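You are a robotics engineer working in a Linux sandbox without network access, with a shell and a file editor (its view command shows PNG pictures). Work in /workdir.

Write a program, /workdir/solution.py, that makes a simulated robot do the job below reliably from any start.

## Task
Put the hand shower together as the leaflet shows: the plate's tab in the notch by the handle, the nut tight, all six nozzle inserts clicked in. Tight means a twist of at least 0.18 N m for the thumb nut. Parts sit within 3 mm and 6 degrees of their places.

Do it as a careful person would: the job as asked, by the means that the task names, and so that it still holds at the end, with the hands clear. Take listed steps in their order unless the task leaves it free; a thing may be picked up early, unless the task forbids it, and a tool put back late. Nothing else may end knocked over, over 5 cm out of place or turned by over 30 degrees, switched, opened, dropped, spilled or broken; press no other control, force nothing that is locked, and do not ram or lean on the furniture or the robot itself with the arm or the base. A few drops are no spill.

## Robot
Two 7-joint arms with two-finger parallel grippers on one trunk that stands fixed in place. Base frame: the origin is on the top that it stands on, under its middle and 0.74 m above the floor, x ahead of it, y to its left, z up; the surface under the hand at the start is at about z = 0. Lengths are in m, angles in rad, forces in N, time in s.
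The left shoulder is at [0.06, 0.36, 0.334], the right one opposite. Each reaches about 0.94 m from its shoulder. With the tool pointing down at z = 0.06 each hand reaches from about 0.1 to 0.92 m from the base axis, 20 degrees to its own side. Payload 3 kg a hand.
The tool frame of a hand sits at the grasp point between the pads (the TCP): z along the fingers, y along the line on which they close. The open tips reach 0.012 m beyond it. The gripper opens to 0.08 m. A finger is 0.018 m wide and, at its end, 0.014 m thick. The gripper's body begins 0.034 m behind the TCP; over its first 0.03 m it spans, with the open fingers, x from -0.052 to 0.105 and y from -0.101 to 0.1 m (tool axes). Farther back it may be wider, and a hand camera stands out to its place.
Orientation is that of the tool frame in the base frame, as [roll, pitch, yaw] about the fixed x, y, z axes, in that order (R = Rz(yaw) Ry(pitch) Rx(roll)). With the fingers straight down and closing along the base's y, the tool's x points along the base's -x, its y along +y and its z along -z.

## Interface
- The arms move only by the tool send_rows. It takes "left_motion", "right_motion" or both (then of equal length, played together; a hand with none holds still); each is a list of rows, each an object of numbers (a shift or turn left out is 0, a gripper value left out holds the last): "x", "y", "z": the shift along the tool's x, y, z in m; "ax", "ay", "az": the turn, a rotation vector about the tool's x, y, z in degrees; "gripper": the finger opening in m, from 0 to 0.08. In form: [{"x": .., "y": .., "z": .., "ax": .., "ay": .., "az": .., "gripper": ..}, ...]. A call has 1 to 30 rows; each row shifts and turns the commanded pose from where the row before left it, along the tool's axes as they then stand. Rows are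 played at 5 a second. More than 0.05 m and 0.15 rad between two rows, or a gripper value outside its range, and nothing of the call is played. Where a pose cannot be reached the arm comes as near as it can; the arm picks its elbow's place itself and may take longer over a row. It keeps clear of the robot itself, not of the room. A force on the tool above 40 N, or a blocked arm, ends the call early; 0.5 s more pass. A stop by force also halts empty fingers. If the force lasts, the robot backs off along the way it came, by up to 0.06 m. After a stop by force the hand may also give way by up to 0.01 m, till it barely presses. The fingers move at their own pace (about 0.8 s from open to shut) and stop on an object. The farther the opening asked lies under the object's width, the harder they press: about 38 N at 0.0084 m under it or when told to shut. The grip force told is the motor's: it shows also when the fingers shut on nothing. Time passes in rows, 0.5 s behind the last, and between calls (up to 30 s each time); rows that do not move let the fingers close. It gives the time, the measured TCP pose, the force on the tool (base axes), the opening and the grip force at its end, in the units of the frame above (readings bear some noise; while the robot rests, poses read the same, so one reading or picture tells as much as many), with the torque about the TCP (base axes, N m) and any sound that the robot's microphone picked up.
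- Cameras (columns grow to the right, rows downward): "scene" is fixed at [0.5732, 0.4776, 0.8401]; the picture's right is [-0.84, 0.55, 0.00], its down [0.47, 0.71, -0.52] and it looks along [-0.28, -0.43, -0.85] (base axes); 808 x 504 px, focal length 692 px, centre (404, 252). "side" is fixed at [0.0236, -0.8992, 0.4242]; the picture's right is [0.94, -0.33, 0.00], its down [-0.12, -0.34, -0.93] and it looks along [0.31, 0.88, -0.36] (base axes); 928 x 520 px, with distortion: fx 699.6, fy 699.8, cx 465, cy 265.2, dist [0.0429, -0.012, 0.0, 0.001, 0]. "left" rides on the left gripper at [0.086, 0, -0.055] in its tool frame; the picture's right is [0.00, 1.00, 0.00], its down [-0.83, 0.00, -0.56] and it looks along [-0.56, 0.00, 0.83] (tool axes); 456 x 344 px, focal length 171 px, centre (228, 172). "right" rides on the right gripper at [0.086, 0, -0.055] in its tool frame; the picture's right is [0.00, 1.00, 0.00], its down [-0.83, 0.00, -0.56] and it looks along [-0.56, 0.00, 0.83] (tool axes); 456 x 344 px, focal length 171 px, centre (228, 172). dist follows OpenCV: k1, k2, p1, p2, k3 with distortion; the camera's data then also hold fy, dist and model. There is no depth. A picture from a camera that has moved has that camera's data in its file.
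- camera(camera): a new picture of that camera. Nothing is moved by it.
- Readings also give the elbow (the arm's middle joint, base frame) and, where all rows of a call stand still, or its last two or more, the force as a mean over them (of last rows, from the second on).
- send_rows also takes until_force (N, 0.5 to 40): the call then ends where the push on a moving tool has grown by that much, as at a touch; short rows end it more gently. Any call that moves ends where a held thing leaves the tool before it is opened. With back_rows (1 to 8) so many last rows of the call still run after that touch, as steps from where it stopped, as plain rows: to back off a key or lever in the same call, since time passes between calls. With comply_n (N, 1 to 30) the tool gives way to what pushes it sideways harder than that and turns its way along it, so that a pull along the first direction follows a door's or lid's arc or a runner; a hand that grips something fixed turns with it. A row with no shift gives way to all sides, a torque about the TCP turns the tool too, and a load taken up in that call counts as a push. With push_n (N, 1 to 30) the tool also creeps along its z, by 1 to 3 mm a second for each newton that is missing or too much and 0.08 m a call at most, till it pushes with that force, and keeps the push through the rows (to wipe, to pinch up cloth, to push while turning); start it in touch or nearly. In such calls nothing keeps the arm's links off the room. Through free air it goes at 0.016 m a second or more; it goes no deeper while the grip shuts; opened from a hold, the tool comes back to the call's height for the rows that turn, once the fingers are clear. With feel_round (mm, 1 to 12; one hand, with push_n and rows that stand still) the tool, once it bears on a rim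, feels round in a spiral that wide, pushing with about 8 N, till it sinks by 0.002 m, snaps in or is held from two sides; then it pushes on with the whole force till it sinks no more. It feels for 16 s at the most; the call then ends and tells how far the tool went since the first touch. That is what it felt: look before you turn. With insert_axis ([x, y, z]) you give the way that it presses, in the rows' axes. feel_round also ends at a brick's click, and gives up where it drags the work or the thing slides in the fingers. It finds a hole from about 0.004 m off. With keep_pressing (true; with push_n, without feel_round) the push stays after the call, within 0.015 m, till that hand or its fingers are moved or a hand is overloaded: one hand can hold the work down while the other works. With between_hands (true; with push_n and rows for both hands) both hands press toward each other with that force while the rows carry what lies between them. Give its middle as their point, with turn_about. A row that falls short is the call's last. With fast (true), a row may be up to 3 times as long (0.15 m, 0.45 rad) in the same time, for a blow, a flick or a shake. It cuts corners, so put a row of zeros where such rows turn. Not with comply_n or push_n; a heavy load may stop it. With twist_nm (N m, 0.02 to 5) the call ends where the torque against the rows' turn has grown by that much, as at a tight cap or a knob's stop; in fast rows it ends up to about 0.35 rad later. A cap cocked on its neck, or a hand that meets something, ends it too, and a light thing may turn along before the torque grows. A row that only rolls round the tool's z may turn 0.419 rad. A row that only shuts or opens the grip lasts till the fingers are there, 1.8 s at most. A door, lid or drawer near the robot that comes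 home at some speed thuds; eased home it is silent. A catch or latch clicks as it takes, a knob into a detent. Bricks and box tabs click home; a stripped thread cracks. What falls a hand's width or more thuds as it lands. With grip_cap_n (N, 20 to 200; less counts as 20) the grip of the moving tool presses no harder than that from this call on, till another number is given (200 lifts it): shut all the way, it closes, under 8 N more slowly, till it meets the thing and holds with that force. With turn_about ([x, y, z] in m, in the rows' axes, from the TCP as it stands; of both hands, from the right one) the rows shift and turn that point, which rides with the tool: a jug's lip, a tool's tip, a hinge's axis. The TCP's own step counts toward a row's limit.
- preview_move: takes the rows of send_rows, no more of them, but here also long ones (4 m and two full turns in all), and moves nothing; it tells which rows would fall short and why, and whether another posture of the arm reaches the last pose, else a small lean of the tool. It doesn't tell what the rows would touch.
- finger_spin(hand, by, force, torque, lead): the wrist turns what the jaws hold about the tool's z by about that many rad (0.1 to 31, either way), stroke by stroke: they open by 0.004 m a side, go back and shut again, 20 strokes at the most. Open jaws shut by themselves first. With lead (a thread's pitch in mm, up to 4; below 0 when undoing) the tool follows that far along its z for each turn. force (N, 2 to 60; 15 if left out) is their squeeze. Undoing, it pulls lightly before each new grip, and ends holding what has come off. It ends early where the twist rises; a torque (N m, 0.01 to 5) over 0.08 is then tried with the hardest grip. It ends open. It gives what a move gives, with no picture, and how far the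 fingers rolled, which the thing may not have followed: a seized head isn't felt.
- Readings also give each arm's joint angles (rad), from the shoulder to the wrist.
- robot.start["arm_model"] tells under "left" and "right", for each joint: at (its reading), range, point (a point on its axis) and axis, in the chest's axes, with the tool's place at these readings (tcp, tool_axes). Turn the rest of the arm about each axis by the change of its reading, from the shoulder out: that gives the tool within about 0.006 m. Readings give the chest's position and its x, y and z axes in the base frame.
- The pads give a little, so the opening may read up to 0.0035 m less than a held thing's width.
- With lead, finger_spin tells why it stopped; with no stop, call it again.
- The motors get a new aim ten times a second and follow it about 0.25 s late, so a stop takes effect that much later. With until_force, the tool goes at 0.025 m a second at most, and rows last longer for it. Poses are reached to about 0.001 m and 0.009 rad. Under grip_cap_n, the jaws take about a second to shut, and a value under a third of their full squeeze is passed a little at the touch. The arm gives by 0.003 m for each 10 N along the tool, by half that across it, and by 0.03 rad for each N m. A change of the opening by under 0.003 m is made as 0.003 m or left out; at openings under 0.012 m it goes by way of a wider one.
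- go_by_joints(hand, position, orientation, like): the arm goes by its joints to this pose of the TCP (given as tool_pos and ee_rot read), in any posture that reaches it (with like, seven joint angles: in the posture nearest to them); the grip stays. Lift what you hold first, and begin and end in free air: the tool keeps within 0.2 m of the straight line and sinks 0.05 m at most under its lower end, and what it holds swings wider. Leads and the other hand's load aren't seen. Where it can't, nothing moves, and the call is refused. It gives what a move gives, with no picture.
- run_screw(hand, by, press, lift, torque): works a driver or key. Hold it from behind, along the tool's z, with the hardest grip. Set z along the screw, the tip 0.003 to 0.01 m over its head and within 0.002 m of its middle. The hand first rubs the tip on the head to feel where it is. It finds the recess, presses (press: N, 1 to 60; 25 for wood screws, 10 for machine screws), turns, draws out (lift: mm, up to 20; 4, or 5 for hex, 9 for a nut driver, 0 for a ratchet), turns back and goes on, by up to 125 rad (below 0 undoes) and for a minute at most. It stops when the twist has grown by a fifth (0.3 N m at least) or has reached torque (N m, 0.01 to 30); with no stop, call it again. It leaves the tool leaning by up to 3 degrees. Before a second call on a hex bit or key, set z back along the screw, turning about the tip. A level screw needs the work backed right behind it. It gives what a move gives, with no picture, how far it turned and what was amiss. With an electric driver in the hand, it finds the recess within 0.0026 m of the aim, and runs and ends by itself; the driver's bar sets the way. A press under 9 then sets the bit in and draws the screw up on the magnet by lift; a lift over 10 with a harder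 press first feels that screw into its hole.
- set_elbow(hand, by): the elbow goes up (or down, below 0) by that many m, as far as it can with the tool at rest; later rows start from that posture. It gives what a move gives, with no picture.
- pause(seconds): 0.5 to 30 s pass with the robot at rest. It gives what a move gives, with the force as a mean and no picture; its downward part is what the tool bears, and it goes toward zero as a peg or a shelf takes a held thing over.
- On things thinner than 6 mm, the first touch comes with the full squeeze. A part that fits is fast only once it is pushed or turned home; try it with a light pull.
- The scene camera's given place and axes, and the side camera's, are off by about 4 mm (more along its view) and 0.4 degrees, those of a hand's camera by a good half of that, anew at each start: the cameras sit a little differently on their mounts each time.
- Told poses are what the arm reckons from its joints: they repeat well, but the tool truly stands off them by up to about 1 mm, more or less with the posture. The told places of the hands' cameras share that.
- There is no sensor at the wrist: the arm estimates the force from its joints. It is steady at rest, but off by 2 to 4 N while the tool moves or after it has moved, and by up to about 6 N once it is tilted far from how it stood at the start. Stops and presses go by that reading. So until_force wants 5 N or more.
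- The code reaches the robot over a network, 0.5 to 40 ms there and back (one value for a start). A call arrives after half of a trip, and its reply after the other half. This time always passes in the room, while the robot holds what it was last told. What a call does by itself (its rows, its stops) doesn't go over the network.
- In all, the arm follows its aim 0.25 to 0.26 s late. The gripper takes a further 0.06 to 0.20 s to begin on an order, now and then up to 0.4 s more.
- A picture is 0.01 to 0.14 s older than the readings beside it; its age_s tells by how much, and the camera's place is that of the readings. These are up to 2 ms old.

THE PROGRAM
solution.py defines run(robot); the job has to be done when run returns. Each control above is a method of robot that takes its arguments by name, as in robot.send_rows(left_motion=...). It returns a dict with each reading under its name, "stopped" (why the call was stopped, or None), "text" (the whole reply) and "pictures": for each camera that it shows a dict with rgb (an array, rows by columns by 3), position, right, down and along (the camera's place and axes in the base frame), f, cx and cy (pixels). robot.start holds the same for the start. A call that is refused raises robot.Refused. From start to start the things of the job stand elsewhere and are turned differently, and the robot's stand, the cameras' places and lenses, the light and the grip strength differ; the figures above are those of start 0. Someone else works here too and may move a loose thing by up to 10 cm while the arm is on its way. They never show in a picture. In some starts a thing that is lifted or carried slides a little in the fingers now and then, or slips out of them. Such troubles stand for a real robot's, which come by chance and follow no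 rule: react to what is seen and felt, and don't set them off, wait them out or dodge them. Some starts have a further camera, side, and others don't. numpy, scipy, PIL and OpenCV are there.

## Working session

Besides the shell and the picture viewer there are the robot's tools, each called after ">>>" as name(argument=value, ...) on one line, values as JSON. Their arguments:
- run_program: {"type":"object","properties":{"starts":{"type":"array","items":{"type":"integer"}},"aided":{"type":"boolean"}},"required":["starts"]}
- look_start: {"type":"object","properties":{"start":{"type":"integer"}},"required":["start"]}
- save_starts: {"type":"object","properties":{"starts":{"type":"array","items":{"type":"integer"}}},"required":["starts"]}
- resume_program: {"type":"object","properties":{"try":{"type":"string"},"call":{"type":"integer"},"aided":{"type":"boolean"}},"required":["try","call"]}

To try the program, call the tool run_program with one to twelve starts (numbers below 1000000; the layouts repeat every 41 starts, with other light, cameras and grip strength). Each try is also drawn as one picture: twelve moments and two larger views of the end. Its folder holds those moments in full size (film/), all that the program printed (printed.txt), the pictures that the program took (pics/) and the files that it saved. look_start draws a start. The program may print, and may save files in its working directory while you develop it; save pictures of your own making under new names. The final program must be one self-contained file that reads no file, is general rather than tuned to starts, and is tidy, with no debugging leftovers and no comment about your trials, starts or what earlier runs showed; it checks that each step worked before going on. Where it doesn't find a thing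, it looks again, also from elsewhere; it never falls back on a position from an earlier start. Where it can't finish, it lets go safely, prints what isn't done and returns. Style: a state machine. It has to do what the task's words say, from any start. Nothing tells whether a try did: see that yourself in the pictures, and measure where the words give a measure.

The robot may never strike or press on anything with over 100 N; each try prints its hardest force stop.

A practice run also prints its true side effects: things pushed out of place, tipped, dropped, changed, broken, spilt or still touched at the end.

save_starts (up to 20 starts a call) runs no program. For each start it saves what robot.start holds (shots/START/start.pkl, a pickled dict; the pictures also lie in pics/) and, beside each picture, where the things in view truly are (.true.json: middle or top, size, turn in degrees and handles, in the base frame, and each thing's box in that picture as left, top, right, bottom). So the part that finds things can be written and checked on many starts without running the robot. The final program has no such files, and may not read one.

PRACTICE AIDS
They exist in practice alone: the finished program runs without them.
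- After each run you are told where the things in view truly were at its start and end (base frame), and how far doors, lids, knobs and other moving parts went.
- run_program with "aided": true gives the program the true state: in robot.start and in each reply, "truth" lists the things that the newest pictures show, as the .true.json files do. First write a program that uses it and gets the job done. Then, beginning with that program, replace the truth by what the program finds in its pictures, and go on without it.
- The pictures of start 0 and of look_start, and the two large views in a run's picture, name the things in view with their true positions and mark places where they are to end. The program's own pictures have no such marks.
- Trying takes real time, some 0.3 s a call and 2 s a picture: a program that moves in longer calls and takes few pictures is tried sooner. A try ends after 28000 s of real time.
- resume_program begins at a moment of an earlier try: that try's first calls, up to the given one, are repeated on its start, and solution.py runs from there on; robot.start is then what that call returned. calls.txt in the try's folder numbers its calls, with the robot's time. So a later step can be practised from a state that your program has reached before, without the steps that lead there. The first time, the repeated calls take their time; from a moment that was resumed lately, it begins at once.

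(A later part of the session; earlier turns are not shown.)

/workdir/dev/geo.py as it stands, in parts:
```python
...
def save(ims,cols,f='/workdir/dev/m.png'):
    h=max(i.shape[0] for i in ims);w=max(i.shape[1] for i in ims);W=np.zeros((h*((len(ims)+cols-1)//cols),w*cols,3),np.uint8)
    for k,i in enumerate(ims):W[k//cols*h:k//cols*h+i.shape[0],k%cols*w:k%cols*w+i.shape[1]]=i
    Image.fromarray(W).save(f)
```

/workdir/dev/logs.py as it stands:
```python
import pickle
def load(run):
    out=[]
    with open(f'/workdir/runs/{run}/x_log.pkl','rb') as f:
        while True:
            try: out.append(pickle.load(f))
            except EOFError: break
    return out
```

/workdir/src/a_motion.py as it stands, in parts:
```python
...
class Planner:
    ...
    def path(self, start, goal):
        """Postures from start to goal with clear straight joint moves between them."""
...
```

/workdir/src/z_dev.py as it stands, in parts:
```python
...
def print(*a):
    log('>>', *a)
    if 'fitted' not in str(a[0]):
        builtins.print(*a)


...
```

```bash
cd /workdir; cut -c1-260 runs/029_start18/x_dev.txt | sed -n '12,75p'; cat dev/sum.py | head -40
```

```text
      look 7 ['take', 'pick'] t=31.4
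      note left send_rows {'until_force': 10} 35.9 [ 0.1154 -0.1709  0.0147] [0.4, 1.3, 0.8] w 0.073 []
== put_on_stud flow disc t=38.6 cpu=7 turns=0.00
      note left go_by_joints {} 40.2 [ 0.2029 -0.1746  0.1103] [1.2, 0.7, -0.8] w 0.0 ['stopped (left hand): the held thing left the tool; the commanded pose is now the measured one']
>> put_on_stud: the flow disc left the fingers
== put_on_stud flow disc t=40.2 cpu=7 turns=0.00
== check flow disc t=40.2 cpu=7 turns=0.00
      look 8 ['find_head', 'check'] t=41.2
      CHECK flow disc [0.]
>> the flow disc is not in its place
== pick flow disc t=41.2 cpu=7 turns=0.00
      look 9 ['looks_at', 'survey'] t=50.4
      look 10 ['looks_at', 'survey'] t=51.7
      look 11 ['looks_at', 'survey'] t=55.4
      look 12 ['looks_at', 'survey'] t=57.1
== lift_out flow disc t=59.7 cpu=9 turns=0.00
      look 13 ['take', 'lift_out'] t=63.2
>> lift_out: the flow disc has moved
== lift_out flow disc t=63.2 cpu=9 turns=0.00
      look 14 ['take', 'lift_out'] t=65.0
      close left send_rows 6 0.012 [-1.84  0.72  0.41  2.29 -0.27 -0.16 -0.51]
      note left send_rows {'until_force': 10} 69.6 [ 0.2024 -0.1899  0.0179] [-0.9, -0.3, -0.5] w 0.073 []
      close left send_rows 6 0.011 [-1.84  0.72  0.41  2.29 -0.27 -0.16 -0.51]
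== set_down flow disc t=72.5 cpu=10 turns=0.00
>> set_down: the left arm finds no way there
== set_down flow disc t=72.5 cpu=10 turns=0.00
>> set_down: the left arm finds no way there
== set_down flow disc t=72.5 cpu=10 turns=0.00
>> set_down: the left arm finds no way there
== set_down flow disc t=72.5 cpu=11 turns=0.00
>> set_down: the left arm finds no way there
== set_down flow disc t=72.5 cpu=11 turns=0.00
>> set_down: the left arm finds no way there
== set_down flow disc t=72.5 cpu=11 turns=0.00
>> set_down: the left arm finds no way there
== set_down flow disc t=72.5 cpu=12 turns=0.00
>> set_down: the left arm finds no way there
== set_down flow disc t=72.5 cpu=12 turns=0.00
>> set_down: the left arm finds no way there
== set_down flow disc t=72.5 cpu=12 turns=0.00
>> set_down: the left arm finds no way there
== set_down flow disc t=72.5 cpu=13 turns=0.00
>> set_down: the left arm finds no way there
== set_down flow disc t=72.5 cpu=13 turns=0.00
>> set_down: the left arm finds no way there
== set_down flow disc t=72.5 cpu=13 turns=0.00
>> set_down: the left arm finds no way there
== set_down flow disc t=72.5 cpu=14 turns=0.00
>> set_down: the left arm finds no way there
== give_up flow disc t=72.5 cpu=14 turns=0.00
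== set_down flow disc t=72.5 cpu=14 turns=0.00
>> the left arm finds no way there
>> Not done: flow disc, rotor, face plate, spray ring, thumb nut, nozzle insert, nozzle insert, nozzle insert, nozzle insert, nozzle insert, nozzle insert
import json,pickle,glob,numpy as np
for s in range(44):
    d=pickle.load(open(f'shots/{s}/start.pkl','rb'))
    th={}
    for f in glob.glob(f'shots/{s}/pics/*.true.json'):
        for t in json.load(open(f))['things']:
            th[(t['name'],tuple(t['centre']))]=t
    print('==',s,list(d['pictures']),'L',d['left_tool_pos'],'R',d['right_tool_pos'],'scene',d['pictures']['scene']['position'].round(2), d['pictures']['scene']['f'],d['pictures']['left']['f'], d['chest position'])
    ins=[t for t in th.values() if t['name']=='nozzle insert']
    out=[]
    for t in th.values():
        if t['name']!='nozzle insert': out.append(f"{t['name'][:9]} {t['centre'][:2]} y{t['yaw']:.0f}")
    print('   ',' | '.join(sorted(out)))
    print('    ins',len(ins),np.mean([t['centre'] for t in ins],0).round(3),ins[0]['yaw'], set((t['name'],tuple(t['size'])) for t in th.values()) if s<6 else '')
```

View /workdir/runs/029_start18/film.png

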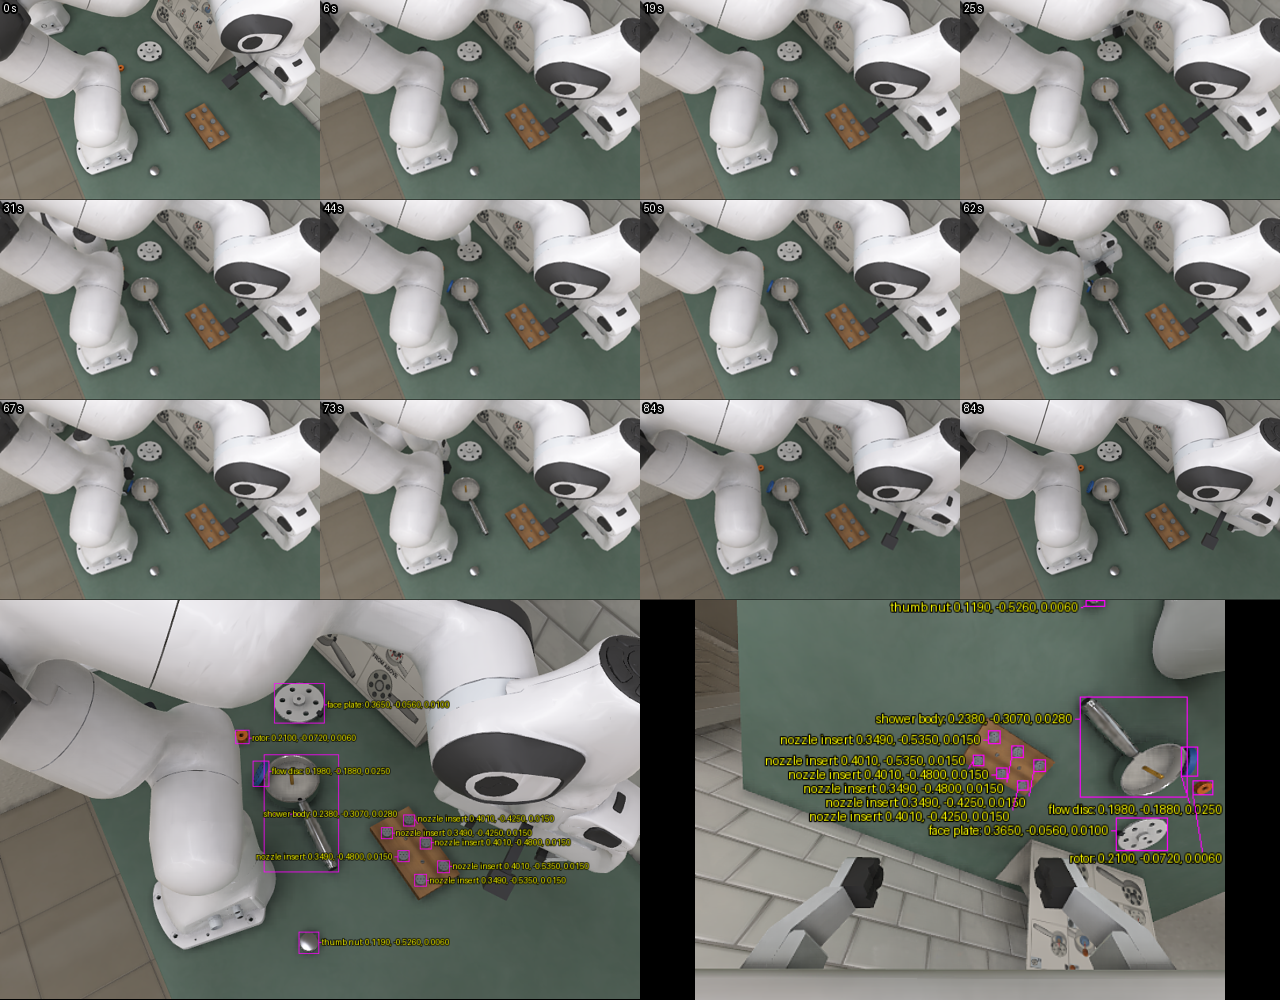

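```bash
cd /workdir; for r in 15 17 23 24; do echo "-- $r"; grep -B3 -A2 "passed its limit" runs/029_start$r/x_dev.txt | sed -E 's/stopped in row ([0-9]+).*passed its limit.*/LIMIT row \1/; s/stopped in row ([0-9]+).*changed by.*/felt row \1/' | cut -c1-200 | head -14; done; echo; grep -B4 "held thing left" runs/02[2-7]*/x_dev.txt | cut -c1-190 | head -40; grep -H "SLID" runs/029*/x_dev.txt | cut -c1-150
```

```text
-- 15
      look 69 ['line_up', 'put_in_hole'] t=585.1
      in hand nozzle insert [-0.2 -0.5 -0.4] tilt 0 dyaw 0.0 w 0.0185
      note right send_rows {'until_force': 8} 586.8 [0.2822 0.0959 0.0589] [-0.2, -0.7, 0.5] w 0.0185 ["felt row 6
      note right send_rows {'push_n': 25} 588.0 [0.282  0.0962 0.0534] [1.1, 0.7, 2.1] w 0.0184 ['LIMIT row 4
== check nozzle insert t=589.9 cpu=23 turns=5.77
      look 70 ['find_head', 'check'] t=591.1
-- 17
      look 43 ['line_up', 'put_in_hole'] t=370.3
      in hand nozzle insert [-0.6  0.3 -1.3] tilt 0 dyaw -0.0 w 0.0176
      note right send_rows {'until_force': 8} 371.9 [0.3141 0.0743 0.059 ] [1.6, -0.4, -0.6] w 0.0176 ["felt row 5
      note right send_rows {'push_n': 25} 373.0 [0.3144 0.0747 0.0539] [2.0, 0.0, 2.8] w 0.0184 ['LIMIT row 3
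== check nozzle insert t=374.9 cpu=18 turns=6.04
      look 44 ['find_head', 'check'] t=375.9
-- 23
      look 59 ['line_up', 'put_in_hole'] t=527.9
      SLID nozzle insert [-0.1 -0.1 -1.8] tilt 7 dyaw -0.0 w 0.0181
      note right send_rows {'until_force': 8} 529.7 [0.2634 0.1182 0.058 ] [-1.3, -0.4, -1.6] w 0.0178 ["felt row 6
      note right send_rows {'push_n': 25} 530.8 [0.2627 0.1181 0.0527] [-1.1, -2.9, 3.8] w 0.0185 ['LIMIT row 3
== check nozzle insert t=532.7 cpu=21 turns=5.83
      look 60 ['find_head', 'check'] t=533.6
-- 24
== press_home nozzle insert t=496.1 cpu=23 turns=5.72
      look 56 ['press_home', 'g'] t=498.3
      note right send_rows {'until_force': 8} 502.0 [0.3312 0.1439 0.0682] [-1.4, 1.5, 3.7] w 0.0046 ["felt row 5
      note right send_rows {'push_n': 28} 503.5 [0.3308 0.1443 0.0616] [-1.7, 1.4, 3.7] w 0.0047 ['heard: snap', 'LIMIT row 5
== check nozzle insert t=504.4 cpu=23 turns=5.72
      look 57 ['find_head', 'check'] t=505.6
--
      look 60 ['line_up', 'put_in_hole'] t=529.1
      SLID nozzle insert [ 0.1  1.  -2.4] tilt 8 dyaw -0.0 w 0.0176
      note right send_rows {'until_force': 8} 531.0 [0.303  0.1504 0.0579] [-1.7, 1.3, 3.0] w 0.0176 ["felt row 6
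      note right send_rows {'push_n': 25} 532.4 [0.3034 0.1502 0.0527] [-1.6, 1.3, 1.5] w 0.0183 ['LIMIT row 4
== check nozzle insert t=534.2 cpu=24 turns=5.72
      look 61 ['find_head', 'check'] t=535.1

runs/023_start13/x_dev.txt->> rotor fitted
runs/023_start13/x_dev.txt-== pick face plate t=126.1 cpu=13 turns=0.00
runs/023_start13/x_dev.txt-      look 17 ['take', 'pick'] t=128.9
runs/023_start13/x_dev.txt-      note left send_rows {'until_force': 10} 133.4 [0.2964 0.047  0.0236] [-1.7, 0.8, 1.6] w 0.0477 []
runs/023_start13/x_dev.txt:      note left send_rows {} 136.2 [0.2963 0.047  0.09  ] [-0.2, 0.5, -1.4] w 0.0 ['stopped in row 3 (left hand): the held thing left the tool; the commanded pose 
--
runs/023_start2/x_dev.txt->> put_on_stud: the rotor does not go down
runs/023_start2/x_dev.txt-== put_on_stud rotor t=318.0 cpu=12 turns=0.00
runs/023_start2/x_dev.txt-      look 30 ['line_up', 'line_up'] t=319.4
runs/023_start2/x_dev.txt-      SLID rotor [0.6 0.5 7. ] tilt 0 dyaw -0.0 w 0.0262
runs/023_start2/x_dev.txt:      note left send_rows {} 320.6 [ 0.2215 -0.1132  0.0796] [0.2, -1.3, -0.1] w 0.0 ['stopped in row 3 (left hand): the held thing left the tool; the commanded pos
--
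runs/024_start8/x_dev.txt-== pick nozzle insert t=481.4 cpu=21 turns=5.57
runs/024_start8/x_dev.txt-      look 62 ['take', 'pick'] t=486.1
runs/024_start8/x_dev.txt-      note right send_rows {'until_force': 10} 489.3 [ 0.4498 -0.3755  0.0282] [-1.5, -1.7, -0.9] w 0.038 []
runs/024_start8/x_dev.txt-== put_in_hole nozzle insert t=491.5 cpu=22 turns=5.57
runs/024_start8/x_dev.txt:      note right go_by_joints {} 494.8 [0.3524 0.1394 0.1461] [-18.4, 23.8, 1.9] w 0.0 ['heard: thud', 'stopped (right hand): the held thing left the tool; the comm
--
runs/026_start8/x_dev.txt-      note right send_rows {'until_force': 8} 300.3 [ 0.398  -0.4851  0.0269] [-1.2, 0.4, -0.6] w 0.0175 ["stopped in row 4 (right hand): the force on the tool chan
runs/026_start8/x_dev.txt-      note right send_rows {'until_force': 10} 309.4 [ 0.4506 -0.3759  0.0277] [-1.2, -0.5, -1.7] w 0.0385 []
runs/026_start8/x_dev.txt-      look 14 ['run', '<module>'] t=315.0
runs/026_start8/x_dev.txt-      in hand nozzle insert [-0.4 -0.3 -1. ] tilt 0 dyaw 0.0 w 0.018
runs/026_start8/x_dev.txt:      note right go_by_joints {} 316.4 [ 0.4706 -0.1668  0.1152] [2.7, -7.2, -1.2] w 0.0005 ['heard: thud', 'stopped (right hand): the held thing left the tool; the
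runs/029_start11/x_dev.txt:      SLID nozzle insert [-0.6  0.9 -0.6] tilt 2 dyaw -0.0 w 0.0175
runs/029_start11/x_dev.txt:      SLID nozzle insert [-0.7  0.2 -1.4] tilt 2 dyaw -0.0 w 0.0175
runs/029_start11/x_dev.txt:      SLID nozzle insert [-0.8  0.7 -2.4] tilt 6 dyaw -0.0 w 0.0175
runs/029_start11/x_dev.txt:      SLID nozzle insert [-0.4  0.3 -1.7] tilt 5 dyaw -0.0 w 0.0175
runs/029_start12/x_dev.txt:      SLID spray ring [-0.7 -0.4  2.4] tilt 0 dyaw -0.0 w 0.0397
runs/029_start12/x_dev.txt:      SLID spray ring [-0.8 -0.3  2.5] tilt 1 dyaw -0.0 w 0.0397
runs/029_start12/x_dev.txt:      SLID nozzle insert [ 0.1 -0.1 -1.2] tilt 2 dyaw -0.0 w 0.018
runs/029_start12/x_dev.txt:      SLID nozzle insert [ 0.3 -0.2 -0.5] tilt 2 dyaw -0.0 w 0.018
runs/029_start14/x_dev.txt:      SLID nozzle insert [-0.3 -1.   2.7] tilt 0 dyaw -0.0 w 0.0174
runs/029_start14/x_dev.txt:      SLID nozzle insert [-0.8 -0.6  2.7] tilt 1 dyaw -0.0 w 0.0181
runs/029_start14/x_dev.txt:      SLID nozzle insert [ 0.   1.4 -1.5] tilt 5 dyaw -0.0 w 0.0181
runs/029_start14/x_dev.txt:      SLID nozzle insert [-0.7  0.2 -1.4] tilt 6 dyaw -0.0 w 0.0181
runs/029_start15/x_dev.txt:      SLID nozzle insert [ 0.5  0.9 -2. ] tilt 7 dyaw -0.0 w 0.018
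runs/029_start15/x_dev.txt:      SLID nozzle insert [ 0.9  0.1 -1.9] tilt 7 dyaw -0.0 w 0.0187
runs/029_start17/x_dev.txt:      SLID nozzle insert [-1.9  0.1  1.3] tilt 1 dyaw -0.0 w 0.0184
runs/029_start19/x_dev.txt:      SLID nozzle insert [-2.2 -0.1 -1.3] tilt 1 dyaw -0.0 w 0.0175
runs/029_start19/x_dev.txt:      SLID nozzle insert [-2.1 -0.2 -1.1] tilt 1 dyaw -0.0 w 0.0175
runs/029_start19/x_dev.txt:      SLID nozzle insert [-0.3 -0.2 -1.6] tilt 9 dyaw -0.0 w 0.0177
runs/029_start19/x_dev.txt:      SLID nozzle insert [-0.3 -0.2 -1.3] tilt 8 dyaw -0.0 w 0.0177
runs/029_start19/x_dev.txt:      SLID nozzle insert [-0.8 -0.1 -1.6] tilt 6 dyaw -0.0 w 0.0175
runs/029_start19/x_dev.txt:      SLID nozzle insert [-0.9  0.7 -1.3] tilt 6 dyaw -0.0 w 0.0185
runs/029_start20/x_dev.txt:      SLID nozzle insert [ 0.2  0.1 -1. ] tilt 2 dyaw -0.0 w 0.0176
runs/029_start21/x_dev.txt:      SLID nozzle insert [-0.3  0.8 -0.9] tilt 2 dyaw -0.0 w 0.0177
runs/029_start21/x_dev.txt:      SLID nozzle insert [ 0.3  0.9 -0.5] tilt 2 dyaw -0.0 w 0.0177
runs/029_start21/x_dev.txt:      SLID nozzle insert [ 0.2  0.4 -1.2] tilt 2 dyaw -0.0 w 0.0177
runs/029_start23/x_dev.txt:      SLID nozzle insert [-0.6 -0.3 -1.5] tilt 8 dyaw -0.0 w 0.0181
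runs/029_start23/x_dev.txt:      SLID nozzle insert [-0.1 -0.1 -1.8] tilt 7 dyaw -0.0 w 0.0181
runs/029_start24/x_dev.txt:      SLID rotor [ 2.7 -0.5 -0.6] tilt 0 dyaw -0.0 w 0.0264
runs/029_start24/x_dev.txt:      SLID rotor [ 2.4 -0.4 -0.8] tilt 0 dyaw -0.0 w 0.0264
runs/029_start24/x_dev.txt:      SLID nozzle insert [-0.4 -0.2 -0.5] tilt 4 dyaw -0.0 w 0.0176
runs/029_start24/x_dev.txt:      SLID nozzle insert [-0.2 -0.5 -0.6] tilt 4 dyaw -0.0 w 0.0176
runs/029_start24/x_dev.txt:      SLID nozzle insert [ 0.5 -0.2  0. ] tilt 3 dyaw -0.0 w 0.0175
runs/029_start24/x_dev.txt:      SLID nozzle insert [ 0.2  0.  -0.6] tilt 3 dyaw -0.0 w 0.0184
runs/029_start24/x_dev.txt:      SLID nozzle insert [-0.4 -0.6 -1.5] tilt 8 dyaw -0.0 w 0.0176
runs/029_start24/x_dev.txt:      SLID nozzle insert [ 0.5 -0.3 -1.3] tilt 8 dyaw -0.0 w 0.0176
runs/029_start24/x_dev.txt:      SLID nozzle insert [-0.4  0.9 -2.4] tilt 9 dyaw -0.0 w 0.0176
runs/029_start24/x_dev.txt:      SLID nozzle insert [ 0.1  1.  -2.4] tilt 8 dyaw -0.0 w 0.0176
runs/029_start24/x_dev.txt:      SLID nozzle insert [-0.2 -0.2 -0.1] tilt 2 dyaw -0.0 w 0.0174
runs/029_start24/x_dev.txt:      SLID nozzle insert [-0.7 -0.1 -0.4] tilt 2 dyaw -0.0 w 0.0174
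runs/029_start24/x_dev.txt:      SLID nozzle insert [-1.  -1.1 -1.9] tilt 10 dyaw -0.0 w 0.0179
runs/029_start24/x_dev.txt:      SLID nozzle insert [-0.9 -1.4 -1.5] tilt 10 dyaw -0.0 w 0.0187
```

```bash
cd /workdir; cat > dev/g2.py <<'E'
import sys; sys.path.insert(0,'/workdir/dev')
from vis import *
L=logs.load('029_start18')
ims=[]
for n in (7,8,13,14):
    e=L[n]; print(n,e['t'],e['stack'][:3],e['pose'][0].round(3)*1e3,[(t['name'],np.round(t['centre'],3).tolist(),round(t['tilt'])) for t in e['truth'] if t['name']=='flow disc'][:6])
    ims.append(cv2.resize(e['pic']['rgb'][:220,78:378],None,fx=2.2,fy=2.2,interpolation=cv2.INTER_CUBIC))
from PIL import Image
Image.fromarray(np.vstack([np.hstack(ims[:2]),np.hstack(ims[2:])])).save('dev/m.png')
print(L[7]['truth'][0])
E
python dev/g2.py
```

```text
7 31.4 ['take', 'pick', 'g'] [ 112. -170.   90.] [('flow disc', [0.115, -0.171, 0.005], 0)]
8 41.2 ['find_head', 'check', 'g'] [ 229. -187.  140.] [('flow disc', [0.198, -0.186, 0.026], 70)]
13 63.2 ['take', 'lift_out', 'g'] [ 174. -168.   88.] [('flow disc', [0.198, -0.186, 0.026], 70)]
14 65.0 ['take', 'lift_out', 'g'] [ 179. -167.   85.] [('flow disc', [0.198, -0.186, 0.026], 70)]
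{'name': 'shower body', 'centre': [0.238, -0.305, 0.028], 'size': [0.258, 0.112, 0.056], 'yaw': -93.0, 'tilt': 0, 'foot_top_z': [0.0, 0.057]}
```

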